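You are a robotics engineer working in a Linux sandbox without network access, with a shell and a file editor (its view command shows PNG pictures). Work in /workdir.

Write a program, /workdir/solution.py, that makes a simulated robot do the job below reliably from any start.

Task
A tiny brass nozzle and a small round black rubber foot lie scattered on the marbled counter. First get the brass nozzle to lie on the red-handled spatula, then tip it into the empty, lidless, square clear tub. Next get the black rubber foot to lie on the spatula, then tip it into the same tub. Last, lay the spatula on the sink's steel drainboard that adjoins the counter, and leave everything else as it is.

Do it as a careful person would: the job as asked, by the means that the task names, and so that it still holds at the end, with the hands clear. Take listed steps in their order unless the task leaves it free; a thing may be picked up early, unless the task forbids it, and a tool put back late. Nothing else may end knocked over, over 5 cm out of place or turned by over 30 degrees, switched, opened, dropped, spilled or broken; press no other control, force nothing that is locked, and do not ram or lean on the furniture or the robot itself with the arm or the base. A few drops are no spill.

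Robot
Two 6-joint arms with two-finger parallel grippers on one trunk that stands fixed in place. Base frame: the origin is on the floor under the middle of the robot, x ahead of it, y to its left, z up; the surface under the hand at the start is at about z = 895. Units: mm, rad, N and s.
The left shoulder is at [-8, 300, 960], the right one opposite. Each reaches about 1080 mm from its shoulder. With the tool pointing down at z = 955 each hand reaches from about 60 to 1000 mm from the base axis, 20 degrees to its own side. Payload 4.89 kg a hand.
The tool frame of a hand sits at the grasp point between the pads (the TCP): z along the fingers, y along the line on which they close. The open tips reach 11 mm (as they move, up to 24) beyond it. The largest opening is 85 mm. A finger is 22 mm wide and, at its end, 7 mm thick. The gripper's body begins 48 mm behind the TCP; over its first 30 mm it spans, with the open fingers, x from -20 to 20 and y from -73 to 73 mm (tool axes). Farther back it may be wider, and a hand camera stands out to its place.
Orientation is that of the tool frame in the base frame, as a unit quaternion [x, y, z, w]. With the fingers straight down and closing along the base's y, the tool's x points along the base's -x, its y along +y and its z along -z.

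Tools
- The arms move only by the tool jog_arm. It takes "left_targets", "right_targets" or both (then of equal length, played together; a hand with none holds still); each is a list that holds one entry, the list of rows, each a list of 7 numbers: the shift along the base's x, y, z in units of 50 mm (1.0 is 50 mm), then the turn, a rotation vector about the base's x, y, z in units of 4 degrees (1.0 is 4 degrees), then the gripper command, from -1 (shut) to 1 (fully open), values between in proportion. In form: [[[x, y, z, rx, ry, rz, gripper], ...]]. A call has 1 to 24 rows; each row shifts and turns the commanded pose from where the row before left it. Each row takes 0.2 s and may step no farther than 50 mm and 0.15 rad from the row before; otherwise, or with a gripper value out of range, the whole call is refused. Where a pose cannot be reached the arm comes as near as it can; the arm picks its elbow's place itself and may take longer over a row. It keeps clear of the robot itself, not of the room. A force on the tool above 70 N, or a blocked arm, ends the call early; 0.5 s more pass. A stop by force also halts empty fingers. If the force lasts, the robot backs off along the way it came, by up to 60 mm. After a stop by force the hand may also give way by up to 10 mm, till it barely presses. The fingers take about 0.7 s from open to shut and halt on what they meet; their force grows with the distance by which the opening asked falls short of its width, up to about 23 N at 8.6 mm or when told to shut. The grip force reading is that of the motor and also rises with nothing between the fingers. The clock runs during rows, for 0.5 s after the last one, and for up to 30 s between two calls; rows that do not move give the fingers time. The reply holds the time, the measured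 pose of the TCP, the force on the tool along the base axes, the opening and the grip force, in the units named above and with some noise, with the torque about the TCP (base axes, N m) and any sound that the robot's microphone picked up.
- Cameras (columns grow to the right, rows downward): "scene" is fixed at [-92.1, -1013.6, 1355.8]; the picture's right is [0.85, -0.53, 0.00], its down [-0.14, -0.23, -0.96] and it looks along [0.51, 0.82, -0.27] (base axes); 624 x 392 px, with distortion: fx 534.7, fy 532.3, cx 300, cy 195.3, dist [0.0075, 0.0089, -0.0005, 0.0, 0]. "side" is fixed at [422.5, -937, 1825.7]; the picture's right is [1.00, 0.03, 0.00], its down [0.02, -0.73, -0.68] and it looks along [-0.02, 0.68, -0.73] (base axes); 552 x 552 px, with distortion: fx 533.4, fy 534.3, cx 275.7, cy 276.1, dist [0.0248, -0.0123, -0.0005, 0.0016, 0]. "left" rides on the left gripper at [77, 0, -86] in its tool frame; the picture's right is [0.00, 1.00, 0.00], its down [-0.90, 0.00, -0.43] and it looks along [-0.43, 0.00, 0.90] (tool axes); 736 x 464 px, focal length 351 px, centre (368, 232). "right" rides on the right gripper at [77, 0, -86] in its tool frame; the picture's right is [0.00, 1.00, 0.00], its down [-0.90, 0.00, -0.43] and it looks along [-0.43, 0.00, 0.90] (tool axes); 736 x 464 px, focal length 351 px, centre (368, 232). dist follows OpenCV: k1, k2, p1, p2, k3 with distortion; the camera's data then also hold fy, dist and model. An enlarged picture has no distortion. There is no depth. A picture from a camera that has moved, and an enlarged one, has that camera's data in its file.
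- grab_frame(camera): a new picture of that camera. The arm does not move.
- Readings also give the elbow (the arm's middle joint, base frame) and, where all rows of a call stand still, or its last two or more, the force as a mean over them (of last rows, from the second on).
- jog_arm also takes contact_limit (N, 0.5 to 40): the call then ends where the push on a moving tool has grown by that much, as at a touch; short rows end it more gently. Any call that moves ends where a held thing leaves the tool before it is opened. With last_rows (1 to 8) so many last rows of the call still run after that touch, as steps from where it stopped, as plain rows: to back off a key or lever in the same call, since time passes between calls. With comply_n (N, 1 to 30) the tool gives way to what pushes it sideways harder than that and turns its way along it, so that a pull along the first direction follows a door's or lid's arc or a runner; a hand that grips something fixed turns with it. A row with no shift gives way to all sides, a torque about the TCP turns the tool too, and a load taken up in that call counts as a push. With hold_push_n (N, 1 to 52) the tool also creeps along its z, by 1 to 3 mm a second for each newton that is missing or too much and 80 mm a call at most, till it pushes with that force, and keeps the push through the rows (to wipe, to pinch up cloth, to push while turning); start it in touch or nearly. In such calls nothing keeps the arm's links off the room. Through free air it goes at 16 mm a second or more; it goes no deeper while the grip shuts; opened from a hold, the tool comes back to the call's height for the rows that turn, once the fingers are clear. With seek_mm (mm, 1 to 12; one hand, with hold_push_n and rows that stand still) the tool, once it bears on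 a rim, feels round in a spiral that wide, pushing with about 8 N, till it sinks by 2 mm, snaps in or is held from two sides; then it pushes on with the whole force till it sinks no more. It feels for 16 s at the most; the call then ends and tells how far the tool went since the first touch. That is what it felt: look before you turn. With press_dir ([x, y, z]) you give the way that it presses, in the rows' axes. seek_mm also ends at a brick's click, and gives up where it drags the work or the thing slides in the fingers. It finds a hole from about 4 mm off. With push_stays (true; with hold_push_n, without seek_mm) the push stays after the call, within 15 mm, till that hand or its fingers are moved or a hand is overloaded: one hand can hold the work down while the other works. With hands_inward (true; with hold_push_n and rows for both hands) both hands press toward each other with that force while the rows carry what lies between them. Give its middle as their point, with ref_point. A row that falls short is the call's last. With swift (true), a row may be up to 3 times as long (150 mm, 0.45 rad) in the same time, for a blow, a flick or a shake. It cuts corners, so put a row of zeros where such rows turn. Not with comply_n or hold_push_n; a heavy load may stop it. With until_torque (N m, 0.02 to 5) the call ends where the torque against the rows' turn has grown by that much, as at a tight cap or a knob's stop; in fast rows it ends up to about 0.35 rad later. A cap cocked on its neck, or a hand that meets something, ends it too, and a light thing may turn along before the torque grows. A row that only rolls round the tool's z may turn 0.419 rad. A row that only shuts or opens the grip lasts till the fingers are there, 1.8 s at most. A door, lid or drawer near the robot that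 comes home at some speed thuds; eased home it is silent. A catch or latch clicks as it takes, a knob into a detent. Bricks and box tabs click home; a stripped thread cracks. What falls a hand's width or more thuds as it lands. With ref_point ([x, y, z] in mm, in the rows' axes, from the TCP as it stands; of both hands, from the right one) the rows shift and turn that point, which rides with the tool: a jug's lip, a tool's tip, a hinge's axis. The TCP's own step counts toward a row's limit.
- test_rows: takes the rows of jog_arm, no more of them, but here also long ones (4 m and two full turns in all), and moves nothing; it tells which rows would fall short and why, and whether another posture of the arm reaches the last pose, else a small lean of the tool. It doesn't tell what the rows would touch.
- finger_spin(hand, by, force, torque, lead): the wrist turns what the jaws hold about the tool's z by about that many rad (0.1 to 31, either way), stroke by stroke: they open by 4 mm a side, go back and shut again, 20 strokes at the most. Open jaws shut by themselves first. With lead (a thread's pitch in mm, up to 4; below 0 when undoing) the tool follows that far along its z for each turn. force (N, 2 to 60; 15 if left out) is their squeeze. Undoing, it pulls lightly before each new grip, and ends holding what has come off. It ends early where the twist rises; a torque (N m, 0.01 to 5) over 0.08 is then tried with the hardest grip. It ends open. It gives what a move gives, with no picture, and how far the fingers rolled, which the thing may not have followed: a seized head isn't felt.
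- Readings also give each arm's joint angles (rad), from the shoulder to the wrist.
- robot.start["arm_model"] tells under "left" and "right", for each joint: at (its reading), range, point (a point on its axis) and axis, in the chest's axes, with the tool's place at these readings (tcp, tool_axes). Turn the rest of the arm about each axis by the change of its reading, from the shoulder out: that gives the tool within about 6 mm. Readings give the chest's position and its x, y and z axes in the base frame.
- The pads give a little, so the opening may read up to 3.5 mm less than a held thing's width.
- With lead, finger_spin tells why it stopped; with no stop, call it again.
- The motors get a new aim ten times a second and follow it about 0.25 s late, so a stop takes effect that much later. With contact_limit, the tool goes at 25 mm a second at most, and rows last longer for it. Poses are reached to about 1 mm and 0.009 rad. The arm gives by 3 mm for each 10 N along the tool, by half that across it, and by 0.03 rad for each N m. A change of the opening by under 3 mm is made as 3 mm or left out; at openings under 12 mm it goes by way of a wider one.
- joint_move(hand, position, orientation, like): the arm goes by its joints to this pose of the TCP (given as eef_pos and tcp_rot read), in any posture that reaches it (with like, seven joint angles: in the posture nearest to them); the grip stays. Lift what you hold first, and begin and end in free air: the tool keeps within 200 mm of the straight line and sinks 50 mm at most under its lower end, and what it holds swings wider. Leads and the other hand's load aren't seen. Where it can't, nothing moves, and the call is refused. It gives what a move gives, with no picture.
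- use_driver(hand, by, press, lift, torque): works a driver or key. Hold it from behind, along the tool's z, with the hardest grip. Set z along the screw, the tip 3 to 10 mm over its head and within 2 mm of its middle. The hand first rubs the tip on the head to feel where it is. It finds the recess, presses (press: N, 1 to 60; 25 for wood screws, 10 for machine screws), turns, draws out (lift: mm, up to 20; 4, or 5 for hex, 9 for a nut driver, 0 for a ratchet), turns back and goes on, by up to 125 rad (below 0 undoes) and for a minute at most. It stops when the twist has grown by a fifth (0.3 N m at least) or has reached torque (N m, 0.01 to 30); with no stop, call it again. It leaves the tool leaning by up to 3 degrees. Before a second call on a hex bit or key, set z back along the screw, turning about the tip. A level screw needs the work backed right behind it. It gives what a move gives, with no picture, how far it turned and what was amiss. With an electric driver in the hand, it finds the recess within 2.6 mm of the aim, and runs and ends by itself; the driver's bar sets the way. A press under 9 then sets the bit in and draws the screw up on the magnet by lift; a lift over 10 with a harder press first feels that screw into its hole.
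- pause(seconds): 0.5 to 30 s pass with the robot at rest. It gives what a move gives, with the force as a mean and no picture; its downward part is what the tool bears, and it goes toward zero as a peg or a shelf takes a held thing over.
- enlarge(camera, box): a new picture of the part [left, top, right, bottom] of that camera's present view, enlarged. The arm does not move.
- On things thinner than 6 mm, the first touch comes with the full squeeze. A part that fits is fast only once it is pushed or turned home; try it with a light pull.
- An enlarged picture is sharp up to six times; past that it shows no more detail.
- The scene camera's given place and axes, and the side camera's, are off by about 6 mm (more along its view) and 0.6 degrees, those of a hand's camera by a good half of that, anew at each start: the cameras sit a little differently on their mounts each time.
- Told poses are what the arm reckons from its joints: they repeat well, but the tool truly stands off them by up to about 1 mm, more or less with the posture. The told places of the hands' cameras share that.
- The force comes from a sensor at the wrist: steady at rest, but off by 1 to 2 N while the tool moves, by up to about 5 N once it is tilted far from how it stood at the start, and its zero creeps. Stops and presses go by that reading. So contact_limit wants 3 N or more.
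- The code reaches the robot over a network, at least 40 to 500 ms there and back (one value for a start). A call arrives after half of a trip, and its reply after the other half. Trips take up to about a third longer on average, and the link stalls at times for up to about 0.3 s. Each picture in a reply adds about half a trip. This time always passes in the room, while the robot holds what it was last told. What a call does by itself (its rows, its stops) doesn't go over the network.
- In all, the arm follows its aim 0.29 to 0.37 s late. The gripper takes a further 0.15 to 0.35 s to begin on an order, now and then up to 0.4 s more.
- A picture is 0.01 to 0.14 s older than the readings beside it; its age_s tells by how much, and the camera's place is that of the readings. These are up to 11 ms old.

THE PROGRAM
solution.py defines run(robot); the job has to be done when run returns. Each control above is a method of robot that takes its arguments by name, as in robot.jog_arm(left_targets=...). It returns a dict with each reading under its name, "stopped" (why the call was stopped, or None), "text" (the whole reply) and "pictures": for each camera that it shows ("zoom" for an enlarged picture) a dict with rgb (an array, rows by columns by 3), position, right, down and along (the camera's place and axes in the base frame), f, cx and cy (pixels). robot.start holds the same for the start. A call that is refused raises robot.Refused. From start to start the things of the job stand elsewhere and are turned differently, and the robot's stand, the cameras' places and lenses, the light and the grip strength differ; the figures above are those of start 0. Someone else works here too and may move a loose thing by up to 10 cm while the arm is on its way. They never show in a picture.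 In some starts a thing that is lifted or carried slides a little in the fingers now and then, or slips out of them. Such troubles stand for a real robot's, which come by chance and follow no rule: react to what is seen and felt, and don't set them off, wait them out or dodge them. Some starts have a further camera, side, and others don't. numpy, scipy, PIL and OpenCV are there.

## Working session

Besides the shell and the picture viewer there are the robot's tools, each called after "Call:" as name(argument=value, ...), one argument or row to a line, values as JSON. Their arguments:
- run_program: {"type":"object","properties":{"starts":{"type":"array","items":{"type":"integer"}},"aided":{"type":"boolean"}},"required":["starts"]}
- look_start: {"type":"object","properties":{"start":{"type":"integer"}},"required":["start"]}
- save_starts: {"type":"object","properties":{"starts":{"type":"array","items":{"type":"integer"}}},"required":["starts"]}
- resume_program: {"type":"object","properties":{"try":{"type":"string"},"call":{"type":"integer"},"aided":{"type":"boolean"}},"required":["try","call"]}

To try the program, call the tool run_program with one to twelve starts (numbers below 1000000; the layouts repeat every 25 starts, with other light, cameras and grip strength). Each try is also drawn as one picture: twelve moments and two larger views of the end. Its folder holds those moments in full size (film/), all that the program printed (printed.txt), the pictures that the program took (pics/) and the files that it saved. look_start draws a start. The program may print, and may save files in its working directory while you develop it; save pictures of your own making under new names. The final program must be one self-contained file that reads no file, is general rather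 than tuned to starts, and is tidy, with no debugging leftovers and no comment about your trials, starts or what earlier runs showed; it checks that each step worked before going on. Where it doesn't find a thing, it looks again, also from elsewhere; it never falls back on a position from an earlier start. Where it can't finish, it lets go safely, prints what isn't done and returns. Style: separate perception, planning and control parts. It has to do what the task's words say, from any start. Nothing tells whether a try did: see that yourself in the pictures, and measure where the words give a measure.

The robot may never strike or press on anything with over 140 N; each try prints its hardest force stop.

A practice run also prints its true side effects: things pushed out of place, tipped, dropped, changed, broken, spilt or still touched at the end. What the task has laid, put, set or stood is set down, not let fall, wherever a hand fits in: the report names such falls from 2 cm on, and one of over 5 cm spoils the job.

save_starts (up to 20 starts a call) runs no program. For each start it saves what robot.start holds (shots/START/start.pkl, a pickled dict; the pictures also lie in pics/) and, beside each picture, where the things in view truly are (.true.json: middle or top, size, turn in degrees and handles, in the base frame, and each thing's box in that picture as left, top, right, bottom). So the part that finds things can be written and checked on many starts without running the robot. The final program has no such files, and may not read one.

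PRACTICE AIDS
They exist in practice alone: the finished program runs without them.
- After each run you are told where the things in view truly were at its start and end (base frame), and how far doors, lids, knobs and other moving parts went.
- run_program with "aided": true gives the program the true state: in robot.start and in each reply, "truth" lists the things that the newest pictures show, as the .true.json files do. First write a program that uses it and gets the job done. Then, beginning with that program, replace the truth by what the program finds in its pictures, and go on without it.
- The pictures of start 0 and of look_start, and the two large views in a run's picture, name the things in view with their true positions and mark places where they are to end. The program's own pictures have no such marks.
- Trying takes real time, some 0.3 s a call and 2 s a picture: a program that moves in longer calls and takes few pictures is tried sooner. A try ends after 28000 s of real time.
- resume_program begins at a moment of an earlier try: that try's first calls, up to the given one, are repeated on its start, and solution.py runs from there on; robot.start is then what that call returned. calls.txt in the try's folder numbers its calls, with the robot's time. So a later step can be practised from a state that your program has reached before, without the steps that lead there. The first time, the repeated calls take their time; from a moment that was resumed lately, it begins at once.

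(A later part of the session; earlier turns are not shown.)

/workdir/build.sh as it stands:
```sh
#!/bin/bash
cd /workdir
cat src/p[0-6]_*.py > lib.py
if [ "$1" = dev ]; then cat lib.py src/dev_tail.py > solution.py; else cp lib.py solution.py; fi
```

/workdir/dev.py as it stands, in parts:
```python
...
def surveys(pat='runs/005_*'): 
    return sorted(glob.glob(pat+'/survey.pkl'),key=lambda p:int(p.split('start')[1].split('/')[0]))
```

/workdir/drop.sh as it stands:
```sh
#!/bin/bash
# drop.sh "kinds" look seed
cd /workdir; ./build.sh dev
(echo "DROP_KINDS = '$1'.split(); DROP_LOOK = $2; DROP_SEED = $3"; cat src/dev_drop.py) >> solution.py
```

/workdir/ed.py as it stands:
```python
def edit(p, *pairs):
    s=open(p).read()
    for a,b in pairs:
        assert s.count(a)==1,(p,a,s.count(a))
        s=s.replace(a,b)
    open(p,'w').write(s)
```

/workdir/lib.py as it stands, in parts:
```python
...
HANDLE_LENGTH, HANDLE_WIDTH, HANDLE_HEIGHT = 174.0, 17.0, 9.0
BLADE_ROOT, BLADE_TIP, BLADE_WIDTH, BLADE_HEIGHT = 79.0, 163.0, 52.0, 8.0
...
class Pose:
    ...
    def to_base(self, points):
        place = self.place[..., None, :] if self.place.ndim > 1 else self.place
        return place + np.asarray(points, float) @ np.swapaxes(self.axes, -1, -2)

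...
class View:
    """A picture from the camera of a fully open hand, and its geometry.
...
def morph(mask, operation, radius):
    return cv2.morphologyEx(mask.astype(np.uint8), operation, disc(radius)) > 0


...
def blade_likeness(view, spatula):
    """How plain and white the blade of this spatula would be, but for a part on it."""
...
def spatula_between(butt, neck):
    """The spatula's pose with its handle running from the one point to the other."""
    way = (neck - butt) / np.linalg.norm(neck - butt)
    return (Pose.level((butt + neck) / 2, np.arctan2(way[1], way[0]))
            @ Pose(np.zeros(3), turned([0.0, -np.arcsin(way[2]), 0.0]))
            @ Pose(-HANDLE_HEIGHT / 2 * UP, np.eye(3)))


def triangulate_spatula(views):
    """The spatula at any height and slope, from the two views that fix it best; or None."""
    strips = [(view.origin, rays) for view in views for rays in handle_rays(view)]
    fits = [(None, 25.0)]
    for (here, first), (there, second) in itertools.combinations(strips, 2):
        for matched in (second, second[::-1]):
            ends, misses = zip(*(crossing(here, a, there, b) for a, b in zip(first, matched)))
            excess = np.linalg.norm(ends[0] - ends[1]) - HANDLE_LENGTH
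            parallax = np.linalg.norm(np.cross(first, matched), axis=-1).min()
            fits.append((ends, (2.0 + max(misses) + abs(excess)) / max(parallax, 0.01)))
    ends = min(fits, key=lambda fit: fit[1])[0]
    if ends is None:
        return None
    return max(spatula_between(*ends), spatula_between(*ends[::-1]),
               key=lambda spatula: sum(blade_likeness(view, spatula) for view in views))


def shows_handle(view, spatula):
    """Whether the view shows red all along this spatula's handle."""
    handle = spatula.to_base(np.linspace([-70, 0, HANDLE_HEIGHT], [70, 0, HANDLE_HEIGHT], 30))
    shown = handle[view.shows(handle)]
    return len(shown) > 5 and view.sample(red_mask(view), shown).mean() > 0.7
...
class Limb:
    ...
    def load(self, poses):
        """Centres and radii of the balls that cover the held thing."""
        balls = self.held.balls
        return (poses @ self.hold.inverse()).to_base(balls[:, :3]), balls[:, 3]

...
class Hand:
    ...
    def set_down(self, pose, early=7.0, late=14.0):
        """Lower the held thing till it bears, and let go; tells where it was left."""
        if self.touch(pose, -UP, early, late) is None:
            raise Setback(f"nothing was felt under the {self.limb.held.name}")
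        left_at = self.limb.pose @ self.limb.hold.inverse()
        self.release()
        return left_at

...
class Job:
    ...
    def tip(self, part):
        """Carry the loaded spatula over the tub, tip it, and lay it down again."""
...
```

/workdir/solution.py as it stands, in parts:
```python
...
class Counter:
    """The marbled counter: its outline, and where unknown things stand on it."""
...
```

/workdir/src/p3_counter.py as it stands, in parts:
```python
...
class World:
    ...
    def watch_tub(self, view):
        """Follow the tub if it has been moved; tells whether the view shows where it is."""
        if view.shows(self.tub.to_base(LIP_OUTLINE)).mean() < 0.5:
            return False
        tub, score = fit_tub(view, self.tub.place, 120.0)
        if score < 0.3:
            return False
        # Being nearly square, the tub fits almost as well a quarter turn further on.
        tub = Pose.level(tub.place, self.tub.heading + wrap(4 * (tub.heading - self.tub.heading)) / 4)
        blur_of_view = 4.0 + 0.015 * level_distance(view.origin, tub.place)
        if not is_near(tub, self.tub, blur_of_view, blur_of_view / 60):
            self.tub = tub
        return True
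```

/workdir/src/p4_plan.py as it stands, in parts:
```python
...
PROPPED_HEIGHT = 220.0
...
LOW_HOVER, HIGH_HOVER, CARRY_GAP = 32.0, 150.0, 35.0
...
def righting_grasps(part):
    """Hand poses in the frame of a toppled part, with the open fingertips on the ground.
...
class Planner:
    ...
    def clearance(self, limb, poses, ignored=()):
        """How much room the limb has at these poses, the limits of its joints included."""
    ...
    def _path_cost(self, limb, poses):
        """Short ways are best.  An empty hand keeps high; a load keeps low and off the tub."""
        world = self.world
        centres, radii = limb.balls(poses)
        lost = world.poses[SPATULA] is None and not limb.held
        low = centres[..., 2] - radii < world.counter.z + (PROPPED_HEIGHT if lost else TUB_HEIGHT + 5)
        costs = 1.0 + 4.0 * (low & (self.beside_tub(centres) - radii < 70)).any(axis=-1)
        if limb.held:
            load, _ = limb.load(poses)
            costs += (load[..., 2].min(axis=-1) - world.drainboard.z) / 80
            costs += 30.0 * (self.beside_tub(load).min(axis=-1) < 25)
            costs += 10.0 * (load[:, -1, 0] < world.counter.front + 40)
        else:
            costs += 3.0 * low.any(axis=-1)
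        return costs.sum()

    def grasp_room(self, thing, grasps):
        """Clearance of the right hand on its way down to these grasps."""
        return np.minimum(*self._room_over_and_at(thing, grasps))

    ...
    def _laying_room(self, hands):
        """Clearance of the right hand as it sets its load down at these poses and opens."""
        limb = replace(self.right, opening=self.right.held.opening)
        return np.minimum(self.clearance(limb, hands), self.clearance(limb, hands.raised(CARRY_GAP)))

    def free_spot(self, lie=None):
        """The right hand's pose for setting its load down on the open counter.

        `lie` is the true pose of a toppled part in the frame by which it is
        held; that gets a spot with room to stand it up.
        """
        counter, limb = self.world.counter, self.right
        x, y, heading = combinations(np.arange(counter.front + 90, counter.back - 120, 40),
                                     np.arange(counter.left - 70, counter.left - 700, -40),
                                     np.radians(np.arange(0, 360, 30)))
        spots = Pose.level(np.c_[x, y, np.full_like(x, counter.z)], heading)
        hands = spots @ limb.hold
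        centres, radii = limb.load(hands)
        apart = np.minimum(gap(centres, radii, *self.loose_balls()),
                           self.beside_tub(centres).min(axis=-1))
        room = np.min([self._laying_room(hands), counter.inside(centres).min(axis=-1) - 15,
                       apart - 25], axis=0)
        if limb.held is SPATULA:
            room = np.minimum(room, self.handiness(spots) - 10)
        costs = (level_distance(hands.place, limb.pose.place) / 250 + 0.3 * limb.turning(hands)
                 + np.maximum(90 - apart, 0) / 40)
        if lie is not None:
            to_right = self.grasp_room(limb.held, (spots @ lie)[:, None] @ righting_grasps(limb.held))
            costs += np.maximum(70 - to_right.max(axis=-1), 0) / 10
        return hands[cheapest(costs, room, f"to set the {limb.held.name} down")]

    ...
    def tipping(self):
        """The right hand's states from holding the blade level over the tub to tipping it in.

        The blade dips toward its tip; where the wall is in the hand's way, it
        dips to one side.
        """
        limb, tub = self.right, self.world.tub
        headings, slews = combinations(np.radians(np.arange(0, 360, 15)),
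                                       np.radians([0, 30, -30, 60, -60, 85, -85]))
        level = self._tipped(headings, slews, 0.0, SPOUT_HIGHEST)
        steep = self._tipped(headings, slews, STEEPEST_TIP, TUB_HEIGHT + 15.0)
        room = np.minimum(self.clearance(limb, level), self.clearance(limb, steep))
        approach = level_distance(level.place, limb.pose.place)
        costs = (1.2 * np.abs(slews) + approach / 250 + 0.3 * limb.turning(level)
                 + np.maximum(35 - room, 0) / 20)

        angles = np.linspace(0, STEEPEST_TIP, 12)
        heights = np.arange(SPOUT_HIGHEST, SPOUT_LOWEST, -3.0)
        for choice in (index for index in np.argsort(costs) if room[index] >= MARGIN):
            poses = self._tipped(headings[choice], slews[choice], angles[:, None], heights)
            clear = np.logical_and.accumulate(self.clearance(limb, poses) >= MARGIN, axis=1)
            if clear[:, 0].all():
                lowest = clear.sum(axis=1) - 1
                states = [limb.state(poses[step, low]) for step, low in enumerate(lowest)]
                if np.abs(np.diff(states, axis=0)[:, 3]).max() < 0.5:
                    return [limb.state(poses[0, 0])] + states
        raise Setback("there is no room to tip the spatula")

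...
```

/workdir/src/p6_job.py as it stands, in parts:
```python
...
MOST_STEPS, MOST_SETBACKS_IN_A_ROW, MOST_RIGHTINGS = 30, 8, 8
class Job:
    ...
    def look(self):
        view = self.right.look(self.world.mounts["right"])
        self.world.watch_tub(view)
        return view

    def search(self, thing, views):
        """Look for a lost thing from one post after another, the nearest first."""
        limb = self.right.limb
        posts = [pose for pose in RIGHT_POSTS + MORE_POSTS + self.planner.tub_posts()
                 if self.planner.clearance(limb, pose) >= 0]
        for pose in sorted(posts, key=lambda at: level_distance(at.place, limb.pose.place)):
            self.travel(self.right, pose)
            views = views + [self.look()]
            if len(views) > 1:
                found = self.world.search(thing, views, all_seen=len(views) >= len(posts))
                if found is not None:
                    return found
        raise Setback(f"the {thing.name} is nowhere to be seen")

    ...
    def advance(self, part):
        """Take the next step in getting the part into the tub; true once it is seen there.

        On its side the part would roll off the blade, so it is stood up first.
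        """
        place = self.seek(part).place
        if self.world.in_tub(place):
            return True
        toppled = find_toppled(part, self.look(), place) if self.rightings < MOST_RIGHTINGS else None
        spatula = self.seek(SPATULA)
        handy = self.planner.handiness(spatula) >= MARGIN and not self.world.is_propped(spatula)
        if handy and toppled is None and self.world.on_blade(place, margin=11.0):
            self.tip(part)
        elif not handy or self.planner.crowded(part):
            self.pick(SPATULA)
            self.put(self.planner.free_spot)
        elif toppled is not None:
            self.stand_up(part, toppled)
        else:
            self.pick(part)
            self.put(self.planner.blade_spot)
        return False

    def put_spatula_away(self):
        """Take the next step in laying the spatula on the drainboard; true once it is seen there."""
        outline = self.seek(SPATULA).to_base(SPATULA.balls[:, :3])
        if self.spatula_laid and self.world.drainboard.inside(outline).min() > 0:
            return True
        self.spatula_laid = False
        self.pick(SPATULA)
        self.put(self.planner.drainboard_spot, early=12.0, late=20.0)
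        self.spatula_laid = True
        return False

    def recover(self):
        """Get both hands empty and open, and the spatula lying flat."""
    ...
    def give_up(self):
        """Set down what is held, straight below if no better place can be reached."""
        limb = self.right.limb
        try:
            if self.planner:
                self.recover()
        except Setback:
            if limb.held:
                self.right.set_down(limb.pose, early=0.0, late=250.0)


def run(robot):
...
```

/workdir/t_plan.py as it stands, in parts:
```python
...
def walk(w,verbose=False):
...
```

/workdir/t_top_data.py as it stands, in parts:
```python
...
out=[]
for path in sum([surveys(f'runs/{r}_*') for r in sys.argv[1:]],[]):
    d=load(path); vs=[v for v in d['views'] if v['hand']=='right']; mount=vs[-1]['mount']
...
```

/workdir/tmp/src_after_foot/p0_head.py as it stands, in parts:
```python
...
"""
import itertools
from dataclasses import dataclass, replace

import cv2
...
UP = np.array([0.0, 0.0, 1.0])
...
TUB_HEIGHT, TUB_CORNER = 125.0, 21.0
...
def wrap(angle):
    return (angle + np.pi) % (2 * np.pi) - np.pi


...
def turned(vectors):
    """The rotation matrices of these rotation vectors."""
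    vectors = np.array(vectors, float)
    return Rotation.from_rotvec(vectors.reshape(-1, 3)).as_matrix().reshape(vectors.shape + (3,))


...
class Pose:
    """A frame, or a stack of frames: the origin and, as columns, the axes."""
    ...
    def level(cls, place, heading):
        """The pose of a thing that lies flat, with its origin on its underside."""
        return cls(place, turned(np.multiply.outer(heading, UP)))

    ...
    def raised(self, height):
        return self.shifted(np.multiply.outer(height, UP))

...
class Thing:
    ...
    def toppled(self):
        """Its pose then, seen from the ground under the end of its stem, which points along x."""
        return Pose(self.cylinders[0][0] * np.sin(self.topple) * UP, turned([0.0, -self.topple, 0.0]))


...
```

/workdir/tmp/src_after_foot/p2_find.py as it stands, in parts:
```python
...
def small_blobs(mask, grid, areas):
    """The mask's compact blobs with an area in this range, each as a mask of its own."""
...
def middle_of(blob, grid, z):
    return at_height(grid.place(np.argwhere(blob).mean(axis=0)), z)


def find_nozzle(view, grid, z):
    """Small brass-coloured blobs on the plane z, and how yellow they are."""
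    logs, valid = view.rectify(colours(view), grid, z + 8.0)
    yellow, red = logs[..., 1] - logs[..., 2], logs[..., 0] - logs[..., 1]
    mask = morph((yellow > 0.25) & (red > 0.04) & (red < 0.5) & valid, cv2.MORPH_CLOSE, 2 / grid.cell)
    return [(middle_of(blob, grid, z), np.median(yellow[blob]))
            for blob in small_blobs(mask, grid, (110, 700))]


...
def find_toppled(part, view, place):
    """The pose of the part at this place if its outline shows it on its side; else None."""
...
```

View /workdir/runs/022_start0/film.png

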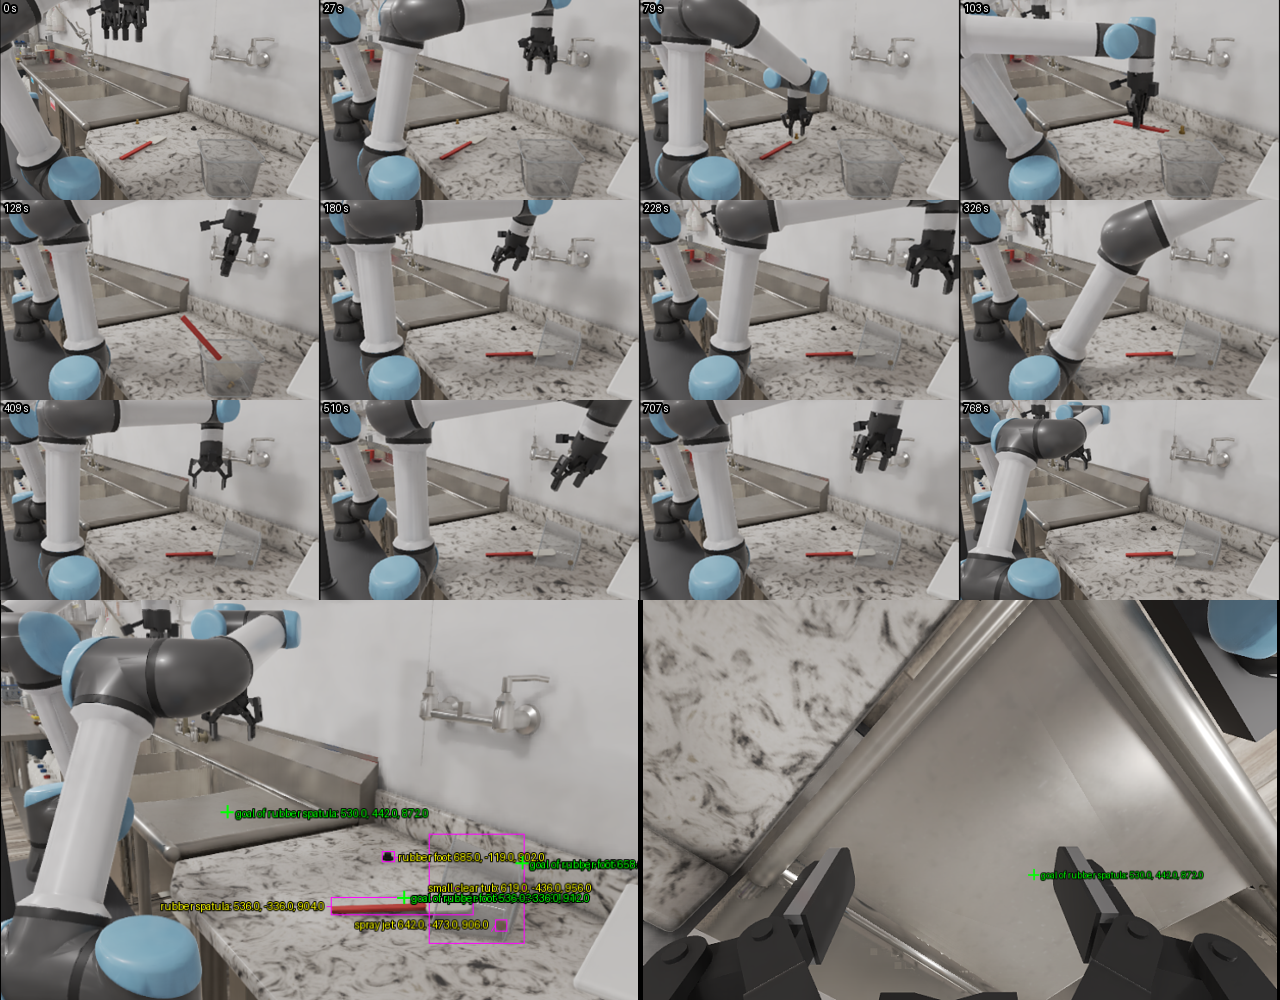

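```bash
cd /workdir && python3 - <<'E'
from ed import edit
edit('src/p2_find.py',
('''def triangulate_spatula(views):
    """The spatula at any height and slope, from the two views that fix it best; or None."""
''','''def triangulate_spatula(views, ground):
    """The spatula at any height and slope, from the two views that fix it best; or None.

    Its blade is at the end where one shows, and where it bears on the `ground`.
    """
'''),
('''    if ends is None:
        return None
    return max(spatula_between(*ends), spatula_between(*ends[::-1]),
               key=lambda spatula: sum(blade_likeness(view, spatula) for view in views))
''','''    if ends is None:
        return None

    def merit(spatula):
        tips = spatula.to_base([[-HANDLE_LENGTH / 2, 0, 0], [BLADE_TIP, 0, 0]])
        off_ground = abs(min(tip[2] - ground(tip) for tip in tips))
        return sum(blade_likeness(view, spatula) for view in views) - max(off_ground - 10, 0) / 5

    return max(spatula_between(*ends), spatula_between(*ends[::-1]), key=merit)
'''))
edit('src/p3_counter.py',('triangulate_spatula(views)','triangulate_spatula(views, self.ground)'))
E
./build.sh dev
cat > t_tri2.py <<'E'
# every pair of successive search views: is the blade end right?
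import sys,re
from dev import *
import lib
from lib import *
bad=n=0
for path in sum([surveys(f'runs/{r}_*') for r in sys.argv[1:]],[]):
    L=open(path.replace('survey.pkl','log.txt')).read().splitlines(); d=None; names=[]; on=False
    for l in L:
        if l.startswith('search spatula'): names=names[-1:] if False else []; on=True
        m=re.match(r'\s+#(\d+) \S+ grab',l)
        if m and on: names.append(int(m[1]))
        if l.startswith(' search spatula -> [') and on:
            on=False
            d=d or load(path); vs=[d['V'][k] for k in names]; V=[View(v,'right',v['tcp'][1],v['mount']) for v in vs]; t=vs[-1]['truth']['S']
            ground=lambda p: 872. if p[1]>130 else 895.
            p=triangulate_spatula(V,ground)
            if p is None: continue
            err=np.linalg.norm(p.to_base([38.5,0,4])-t[:3]); n+=1
            if err>12 or t[4]>10 and t[4]<170: print(path[5:17],names[0],len(V),t,'err',err.round(1),'BAD' if err>12 else ''); bad+=err>12
print(n,bad)
E
python3 t_tri2.py 014 015 016 021 022 | cut -c1-150
```

```text
014_start5/s 78 2 [ 607. -205.  996.    5.  107.] err 3.7 
014_start5/s 94 2 [ 607. -202.  996.    3.  101.] err 6.5 
014_start5/s 110 2 [ 608. -200.  996.    1.  100.] err 7.4 
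014_start5/s 126 3 [ 607. -200.  997.   -1.   90.] err 5.7 
014_start5/s 144 3 [ 607. -201.  997.   -1.   91.] err 3.3 
014_start5/s 162 3 [ 607. -202.  997.    0.   91.] err 4.9 
014_start5/s 180 3 [ 607. -202.  997.    0.   91.] err 5.2 
014_start5/s 198 3 [ 606. -203.  997.    1.   90.] err 5.4 
014_start5/s 216 3 [ 606. -204.  997.    2.   91.] err 5.5 
014_start9/s 85 3 [ 583. -289.  986.  -92.   41.] err 1.5 
014_start15/ 64 3 [ 468. -482.  987.  -38.   42.] err 2.0 
015_start3/s 106 4 [ 485. -411.  989.  -69.   43.] err 2.3 
015_start3/s 126 4 [ 487. -412.  988.  -74.   43.] err 2.2 
015_start4/s 40 10 [581. 134. 923. -27.  17.] err 0.6 
015_start5/s 142 2 [ 589. -214.  922.   -6.   90.] err 79.0 BAD
015_start18/ 63 2 [ 706. -102.  988.   53.  137.] err 2.5 
015_start18/ 67 3 [ 706. -102.  988.   53.  137.] err 3.0 
015_start18/ 74 4 [ 706. -102.  988.   53.  137.] err 2.4 
015_start18/ 82 3 [ 706. -102.  988.   53.  137.] err 2.6 
015_start18/ 89 4 [ 706. -102.  988.   53.  137.] err 2.1 
015_start18/ 97 3 [ 706. -102.  988.   53.  137.] err 2.2 
015_start18/ 104 4 [ 706. -102.  988.   53.  137.] err 2.3 
015_start18/ 112 3 [ 706. -102.  988.   53.  137.] err 2.2 
021_start2/s 93 2 [ 633. -353.  996.  -86.   49.] err 1.5 
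021_start5/s 114 3 [ 562. -408.  998.  -72.   49.] err 1.5 
021_start8/s 77 4 [ 487. -449.  991. -102.  132.] err 6.2 
021_start19/ 40 2 [470. 162. 931. -43.  15.] err 1.8 
022_start0/s 64 2 [ 456. -462. 1000.  -46.   97.] err 1.5 
022_start11/ 82 4 [ 719. -371.  998.   21.   49.] err 1.7 
022_start15/ 64 3 [ 469. -491.  985.  -45.   41.] err 1.4 
022_start18/ 64 6 [ 701. -114.  996.   39.   48.] err 1.2 
022_start20/ 83 3 [ 676. -310.  998.  -70.   49.] err 2.2 
022_start24/ 120 2 [ 515. -318.  990. -110.   44.] err 3.4 
87 1
```

```bash
cd /workdir && ./drop.sh "mid mid mid" False 0
```

```text
(no output)
```

Call:
run_program(
  starts=[0,1,3,7,9,10,14,23],
  aided=true,
)

```text
start 0: the program ran to its end; ended at 312 s after 156 calls; force stops 0; side effects: none; picture: runs/023_start0/film.png
truly, at the start (base frame, mm): spray jet middle [497.0, 74.0, 906.0], turned -58.0 degrees; rubber spatula middle [392.0, -169.0, 899.0], turned 22.0 degrees; small clear tub middle [465.0, -527.0, 957.0], turned -31.0 degrees; rubber foot middle [685.0, -119.0, 902.0], turned -106.0 degrees; clean side drainboard top [530.0, 442.0, 872.0], turned 180.0 degrees
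truly, at the end (base frame, mm): spray jet middle [474.0, -559.0, 907.0], turned -51.0 degrees; rubber spatula middle [558.0, 308.0, 876.0], turned 20.0 degrees; small clear tub middle [465.0, -528.0, 957.0], turned -31.0 degrees; rubber foot middle [493.0, -578.0, 910.0], turned -101.0 degrees; clean side drainboard top [530.0, 442.0, 872.0], turned 180.0 degrees
truly, parts that move: capped wall faucet cold handle turns from 0 (shut) to 90 (open) degrees: 0 at the start, 0 to 0 on the way, 0 at the end; capped wall faucet hot handle turns from 0 (shut) to 90 (open) degrees: 0 at the start, 0 to 0 on the way, 0 at the end
DROP mid
Looking again: something slipped out of the fingers.
Both parts are in the tub and the spatula lies on the drainboard.

start 1: the program ran to its end; ended at 298 s after 159 calls; force stops 0; side effects: none; picture: runs/023_start1/film.png
truly, at the start (base frame, mm): spray jet middle [450.0, -222.0, 906.0], turned 102.0 degrees; rubber spatula middle [391.0, -479.0, 899.0], turned 99.0 degrees; small clear tub middle [596.0, -407.0, 957.0], turned -140.0 degrees; rubber foot middle [618.0, -214.0, 902.0], turned 29.0 degrees; clean side drainboard top [530.0, 392.0, 872.0], turned -180.0 degrees; capped wall faucet cold handle middle [794.0, -387.0, 1305.0], turned to 0.0 degrees (shut 0.0, open 90.0); capped wall faucet hot handle middle [794.0, -153.0, 1305.0], turned to 0.0 degrees (shut 0.0, open 90.0)
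truly, at the end (base frame, mm): spray jet middle [680.0, -369.0, 907.0], turned -59.0 degrees; rubber spatula middle [540.0, 265.0, 876.0], turned 161.0 degrees; small clear tub middle [650.0, -388.0, 957.0], turned -141.0 degrees; rubber foot middle [634.0, -431.0, 910.0], turned 16.0 degrees; clean side drainboard top [530.0, 392.0, 872.0], turned -180.0 degrees
truly, parts that move: capped wall faucet cold handle turns from 0 (shut) to 90 (open) degrees: 0 at the start, 0 to 0 on the way, 0 at the end; capped wall faucet hot handle turns from 0 (shut) to 90 (open) degrees: 0 at the start, 0 to 0 on the way, 0 at the end
DROP mid
Looking again: something slipped out of the fingers.
Both parts are in the tub and the spatula lies on the drainboard.

start 3: the program ran to its end; ended at 385 s after 187 calls; force stops 0; side effects: none; picture: runs/023_start3/film.png
truly, at the start (base frame, mm): spray jet middle [453.0, -30.0, 906.0], turned -133.0 degrees; rubber spatula middle [650.0, -239.0, 899.0], turned -29.0 degrees; small clear tub middle [478.0, -459.0, 957.0], turned -51.0 degrees; rubber foot middle [536.0, 45.0, 902.0], turned -53.0 degrees; clean side drainboard top [530.0, 442.0, 872.0], turned -180.0 degrees; capped wall faucet cold handle middle [794.0, -337.0, 1305.0], turned to 0.0 degrees (shut 0.0, open 90.0); capped wall faucet hot handle middle [794.0, -103.0, 1305.0], turned to 0.0 degrees (shut 0.0, open 90.0)
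truly, at the end (base frame, mm): spray jet middle [446.0, -467.0, 910.0], turned -163.0 degrees; rubber spatula middle [542.0, 299.0, 876.0], turned 0.0 degrees; small clear tub middle [478.0, -459.0, 957.0], turned -51.0 degrees; rubber foot middle [520.0, -483.0, 906.0], turned 8.0 degrees; clean side drainboard top [530.0, 442.0, 872.0], turned -180.0 degrees
truly, parts that move: capped wall faucet cold handle turns from 0 (shut) to 90 (open) degrees: 0 at the start, 0 to 0 on the way, 0 at the end; capped wall faucet hot handle turns from 0 (shut) to 90 (open) degrees: 0 at the start, 0 to 0 on the way, 0 at the end
DROP mid
Looking again: something slipped out of the fingers.
Both parts are in the tub and the spatula lies on the drainboard.

start 7: the program ran to its end; ended at 433 s after 188 calls; force stops 0; side effects: none; picture: runs/023_start7/film.png
truly, at the start (base frame, mm): spray jet middle [399.0, 40.0, 906.0], turned 154.0 degrees; rubber spatula middle [298.0, -155.0, 899.0], turned -98.0 degrees; small clear tub middle [478.0, -102.0, 957.0], turned 39.0 degrees; rubber foot middle [647.0, -33.0, 902.0], turned 112.0 degrees; clean side drainboard top [530.0, 442.0, 872.0], turned 180.0 degrees; capped wall faucet hot handle middle [794.0, -104.0, 1305.0], turned to 0.0 degrees (shut 0.0, open 90.0)
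truly, at the end (base frame, mm): spray jet middle [461.0, -88.0, 907.0], turned -34.0 degrees; rubber spatula middle [541.0, 299.0, 876.0], turned 0.0 degrees; small clear tub middle [478.0, -103.0, 957.0], turned 39.0 degrees; rubber foot middle [441.0, -84.0, 910.0], turned 38.0 degrees; clean side drainboard top [530.0, 442.0, 872.0], turned 180.0 degrees
truly, parts that move: capped wall faucet hot handle turns from 0 (shut) to 90 (open) degrees: 0 at the start, 0 to 0 on the way, 0 at the end; capped wall faucet cold handle turns from 0 (shut) to 90 (open) degrees: 0 at the start, 0 to 0 on the way, 0 at the end
DROP mid
Looking again: something slipped out of the fingers.
Both parts are in the tub and the spatula lies on the drainboard.

start 9: the program ran to its end; ended at 300 s after 155 calls; force stops 0; side effects: none; picture: runs/023_start9/film.png
truly, at the start (base frame, mm): spray jet middle [329.0, -171.0, 906.0], turned -91.0 degrees; rubber spatula middle [438.0, -100.0, 899.0], turned -3.0 degrees; small clear tub middle [570.0, -320.0, 957.0], turned 45.0 degrees; rubber foot middle [596.0, 7.0, 902.0], turned -127.0 degrees; clean side drainboard top [530.0, 442.0, 872.0], turned 180.0 degrees; capped wall faucet cold handle middle [794.0, -337.0, 1305.0], turned to 0.0 degrees (shut 0.0, open 90.0); capped wall faucet hot handle middle [794.0, -104.0, 1305.0], turned to 0.0 degrees (shut 0.0, open 90.0)
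truly, at the end (base frame, mm): spray jet middle [558.0, -305.0, 910.0], turned -138.0 degrees; rubber spatula middle [544.0, 312.0, 876.0], turned 20.0 degrees; small clear tub middle [570.0, -320.0, 957.0], turned 45.0 degrees; rubber foot middle [588.0, -295.0, 906.0], turned -84.0 degrees; clean side drainboard top [530.0, 442.0, 872.0], turned 180.0 degrees
truly, parts that move: capped wall faucet cold handle turns from 0 (shut) to 90 (open) degrees: 0 at the start, 0 to 0 on the way, 0 at the end; capped wall faucet hot handle turns from 0 (shut) to 90 (open) degrees: 0 at the start, 0 to 0 on the way, 0 at the end
DROP mid
Looking again: something slipped out of the fingers.
Both parts are in the tub and the spatula lies on the drainboard.

start 10: the program ran to its end; ended at 370 s after 170 calls; force stops 0; side effects: none; picture: runs/023_start10/film.png
truly, at the start (base frame, mm): spray jet middle [503.0, -234.0, 906.0], turned -103.0 degrees; rubber spatula middle [374.0, -265.0, 899.0], turned 60.0 degrees; small clear tub middle [708.0, -331.0, 957.0], turned 156.0 degrees; rubber foot middle [705.0, -190.0, 902.0], turned 34.0 degrees; clean side drainboard top [530.0, 392.0, 872.0], turned 180.0 degrees; capped wall faucet hot handle middle [794.0, -154.0, 1305.0], turned to 0.0 degrees (shut 0.0, open 90.0); capped wall faucet cold handle middle [794.0, -387.0, 1305.0], turned to 0.0 degrees (shut 0.0, open 90.0)
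truly, at the end (base frame, mm): spray jet middle [693.0, -315.0, 910.0], turned 175.0 degrees; rubber spatula middle [543.0, 261.0, 876.0], turned 0.0 degrees; small clear tub middle [708.0, -331.0, 957.0], turned 157.0 degrees; rubber foot middle [728.0, -365.0, 906.0], turned -124.0 degrees; clean side drainboard top [530.0, 392.0, 872.0], turned 180.0 degrees
truly, parts that move: capped wall faucet hot handle turns from 0 (shut) to 90 (open) degrees: 0 at the start, 0 to 0 on the way, 0 at the end; capped wall faucet cold handle turns from 0 (shut) to 90 (open) degrees: 0 at the start, 0 to 0 on the way, 0 at the end
DROP mid
Looking again: something slipped out of the fingers.
Looking again: the spatula is not where it was.
Both parts are in the tub and the spatula lies on the drainboard.

start 14: the program ran to its end; ended at 331 s after 161 calls; force stops 0; side effects: none; picture: runs/023_start14/film.png
truly, at the start (base frame, mm): spray jet middle [510.0, -175.0, 906.0], turned -141.0 degrees; rubber spatula middle [364.0, -354.0, 899.0], turned -68.0 degrees; small clear tub middle [647.0, -483.0, 957.0], turned 29.0 degrees; rubber foot middle [671.0, 43.0, 902.0], turned 49.0 degrees; clean side drainboard top [530.0, 442.0, 872.0], turned -180.0 degrees; capped wall faucet cold handle middle [794.0, -337.0, 1305.0], turned to 0.0 degrees (shut 0.0, open 90.0); capped wall faucet hot handle middle [794.0, -103.0, 1305.0], turned to 0.0 degrees (shut 0.0, open 90.0)
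truly, at the end (base frame, mm): spray jet middle [603.0, -463.0, 907.0], turned 129.0 degrees; rubber spatula middle [538.0, 295.0, 876.0], turned 0.0 degrees; small clear tub middle [647.0, -482.0, 957.0], turned 29.0 degrees; rubber foot middle [609.0, -485.0, 910.0], turned -12.0 degrees; clean side drainboard top [530.0, 442.0, 872.0], turned -180.0 degrees
truly, parts that move: capped wall faucet cold handle turns from 0 (shut) to 90 (open) degrees: 0 at the start, 0 to 0 on the way, 0 at the end; capped wall faucet hot handle turns from 0 (shut) to 90 (open) degrees: 0 at the start, 0 to 0 on the way, 0 at the end
DROP mid
Looking again: something slipped out of the fingers.
Both parts are in the tub and the spatula lies on the drainboard.

start 23: the program ran to its end; ended at 690 s after 354 calls; force stops 0; side effects: none; picture: runs/023_start23/film.png
truly, at the start (base frame, mm): spray jet middle [539.0, -254.0, 906.0], turned -129.0 degrees; rubber spatula middle [415.0, -119.0, 899.0], turned 91.0 degrees; small clear tub middle [530.0, -513.0, 957.0], turned 61.0 degrees; rubber foot middle [694.0, 24.0, 902.0], turned 71.0 degrees; clean side drainboard top [530.0, 442.0, 872.0], turned -180.0 degrees; capped wall faucet cold handle middle [794.0, -337.0, 1305.0], turned to 0.0 degrees (shut 0.0, open 90.0)
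truly, at the end (base frame, mm): spray jet middle [96.0, -218.0, 53.0], turned 169.0 degrees; rubber spatula middle [379.0, -411.0, 899.0], turned -67.0 degrees; small clear tub middle [530.0, -513.0, 957.0], turned 61.0 degrees; rubber foot middle [694.0, 24.0, 902.0], turned 71.0 degrees; clean side drainboard top [530.0, 442.0, 872.0], turned -180.0 degrees
truly, parts that move: capped wall faucet cold handle turns from 0 (shut) to 90 (open) degrees: 0 at the start, 0 to 0 on the way, 0 at the end; capped wall faucet hot handle turns from 0 (shut) to 90 (open) degrees: 0 at the start, 0 to 0 on the way, 0 at the end
DROP mid
Looking again: something slipped out of the fingers.
Looking again: the brass nozzle is nowhere to be seen.
Looking again: the brass nozzle is nowhere to be seen.
Looking again: the brass nozzle is nowhere to be seen.
Looking again: the brass nozzle is nowhere to be seen.
Looking again: the brass nozzle is nowhere to be seen.
Looking again: the brass nozzle is nowhere to be seen.
Not done (the brass nozzle is nowhere to be seen): tip the brass nozzle into the tub; tip the rubber foot into the tub; lay the spatula on the drainboard.
```

```bash
cd /workdir && cp -r src tmp/src_before_tidy && ./build.sh && awk 'length>100{print FILENAME": "FNR": "length}' src/p*.py; python3 - <<'E'
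import ast,re,collections
s=open('/workdir/solution.py').read(); t=ast.parse(s)
words=collections.Counter(re.findall(r'\w+',s))
names=set()
for n in ast.walk(t):
    if isinstance(n,(ast.FunctionDef,ast.ClassDef)): names.add(n.name)
    if isinstance(n,ast.Name) and isinstance(n.ctx,ast.Store): names.add(n.id)
    if isinstance(n,ast.Attribute) and isinstance(n.ctx,ast.Store): names.add(n.attr)
    if isinstance(n,ast.alias): names.add(n.asname or n.name)
print('once:',[n for n in names if words[n]==1])
for f in ast.walk(t):
    if isinstance(f,ast.FunctionDef):
        st={n.id for n in ast.walk(f) if isinstance(n,ast.Name) and isinstance(n.ctx,ast.Store)}|{a.arg for a in f.args.args}
        ld={n.id for n in ast.walk(f) if isinstance(n,ast.Name) and isinstance(n.ctx,ast.Load)}
        u=st-ld-{'_','self','cls'}
        if u: print(f.name,u)
print(len(s.splitlines()))
E
python3 -m pyflakes solution.py 2>&1 | head -3; grep -n "#" solution.py | cut -c1-140
```

```text
src/p0_head.py: 149: 102
src/p2_find.py: 277: 102
src/p3_counter.py: 184: 102
src/p4_plan.py: 324: 102
src/p4_plan.py: 430: 101
src/p4_plan.py: 454: 102
src/p6_job.py: 175: 101
src/p6_job.py: 191: 101
once: ['__matmul__', '__getitem__']
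tipping {'tub'}
1857
python3.13: No module named pyflakes
22:# The spatula, measured along its axis from the middle of the red handle.
27:# The tub: half sizes of its rim's outer lip, of its opening and of its floor.
159:# =============================================================================
160:# Perception
161:# =============================================================================
166:# Where the open gripper shows in its own camera's picture (left half, pixels).
497:# The likeness that is taken for a blade which is out of sight.
717:# The marble goes on up the backsplash, so the counter looks this much deeper than it is.
899:        # Being nearly square, the tub fits almost as well a quarter turn further on.
907:# =============================================================================
908:# Planning
909:# =============================================================================
916:# Fittings on the wall behind the counter: how far they may stand out from the
917:# backsplash, and between which heights over the counter.
921:# The sink's rolled rim runs level with the counter: its distance from that, and its radius.
924:# How high the spatula's handle reaches when it stands in the tub.
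926:# How far behind the counter's front the room is free for the elbows.
1452:# =============================================================================
1453:# Control
1454:# =============================================================================
1597:# =============================================================================
1598:# The job
1599:# =============================================================================
```

```bash
cd /workdir && python3 - <<'E'
from ed import edit
edit('src/p0_head.py',
('import itertools\n','import itertools\nfrom contextlib import suppress\n'),
('''        return Pose(self.cylinders[0][0] * np.sin(self.topple) * UP, turned([0.0, -self.topple, 0.0]))
''','''        height = self.cylinders[0][0] * np.sin(self.topple)
        return Pose(height * UP, turned([0.0, -self.topple, 0.0]))
'''))
edit('src/p2_find.py',
('''    mask = morph((yellow > 0.25) & (red > 0.04) & (red < 0.5) & valid, cv2.MORPH_CLOSE, 2 / grid.cell)
    return [(middle_of(blob, grid, z), np.median(yellow[blob]))
            for blob in small_blobs(mask, grid, (110, 700))]
''','''    brass = (yellow > 0.25) & (red > 0.04) & (red < 0.5) & valid
    return [(middle_of(blob, grid, z), np.median(yellow[blob]))
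            for blob in small_blobs(morph(brass, cv2.MORPH_CLOSE, 2 / grid.cell), grid, (110, 700))]
'''))
edit('src/p3_counter.py',
('''        tub = Pose.level(tub.place, self.tub.heading + wrap(4 * (tub.heading - self.tub.heading)) / 4)
''','''        turn = wrap(4 * (tub.heading - self.tub.heading)) / 4
        tub = Pose.level(tub.place, self.tub.heading + turn)
'''))
edit('src/p4_plan.py',
('''        low = centres[..., 2] - radii < world.counter.z + (PROPPED_HEIGHT if lost else TUB_HEIGHT + 5)
''','''        top = PROPPED_HEIGHT if lost else TUB_HEIGHT + 5
        low = centres[..., 2] - radii < world.counter.z + top
'''),
('''        return np.minimum(self.clearance(limb, hands), self.clearance(limb, hands.raised(CARRY_GAP)))
''','''        return np.minimum(self.clearance(limb, hands),
                          self.clearance(limb, hands.raised(CARRY_GAP)))
'''),
('''            to_right = self.grasp_room(limb.held, (spots @ lie)[:, None] @ righting_grasps(limb.held))
            costs += np.maximum(70 - to_right.max(axis=-1), 0) / 10
''','''            grasps = (spots @ lie)[:, None] @ righting_grasps(limb.held)
            costs += np.maximum(70 - self.grasp_room(limb.held, grasps).max(axis=-1), 0) / 10
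'''),
('        limb, tub = self.right, self.world.tub\n        headings, slews','        limb = self.right\n        headings, slews'),
('''        return Pose(target, dip) @ Pose.level(np.zeros(3), heading) @ Pose(-spout, np.eye(3)) \\
            @ self.right.hold
''','''        spatula = Pose(target, dip) @ Pose.level(np.zeros(3), heading) @ Pose(-spout, np.eye(3))
        return spatula @ self.right.hold
'''))
edit('src/p6_job.py',
('''        toppled = find_toppled(part, self.look(), place) if self.rightings < MOST_RIGHTINGS else None
''','''        may_right = self.rightings < MOST_RIGHTINGS
        toppled = find_toppled(part, self.look(), place) if may_right else None
'''),
('''"""Take the next step in laying the spatula on the drainboard; true once it is seen there."""''',
 '''"""Take the next step in laying the spatula on the drainboard; true once it lies there."""'''),
('''        try:
            if self.planner:
                self.recover()
        except Setback:
            if limb.held:
                self.right.set_down(limb.pose, early=0.0, late=250.0)
''','''        if self.planner:
            with suppress(Setback):
                self.recover()
        if limb.held:
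            with suppress(Setback):
                self.right.set_down(limb.pose, early=0.0, late=250.0)
'''))
E
./build.sh dev; awk 'length>100{print FILENAME": "FNR": "length}' src/p*.py; OMP_NUM_THREADS=1 python3 t_plan.py 0 3 | cut -c1-150; cat > chk.py <<'E'
# summary of a run from its dev logs
import sys,glob,re
from dev import *
for p in surveys(f'runs/{sys.argv[1]}_*'):
    L=open(p.replace('survey.pkl','log.txt')).read().splitlines()
    ev=[l.strip()[:60] for l in L if re.match(r'(tip|stand_up|search|pick [br])',l) or 'Traceback' in l or ('SETBACK' in l and re.match(r' (pick|put|seek|tip|check)',l))]
    print(p.split('/')[1],'; '.join(e.replace('brass ','').replace('rubber ','') for e in ev)[:420])
E
```

```text
0 tip h-60 end[ 27. -47.] z[149. 129. 108.  85.] L[ 569. -110. 1153.] tip h-60 end[ 27. -47.] z[149. 129. 108.  85.] L[ 569. -110. 1153.] board[540. 3
3 stage[ 586. -240.]-60 tip h-75 end[ 14. -53.] z[149. 129. 111.  85.] L[ 569. -180. 1203.] tip h-75 end[ 14. -53.] z[149. 129. 111.  85.] L[ 569. -18
```

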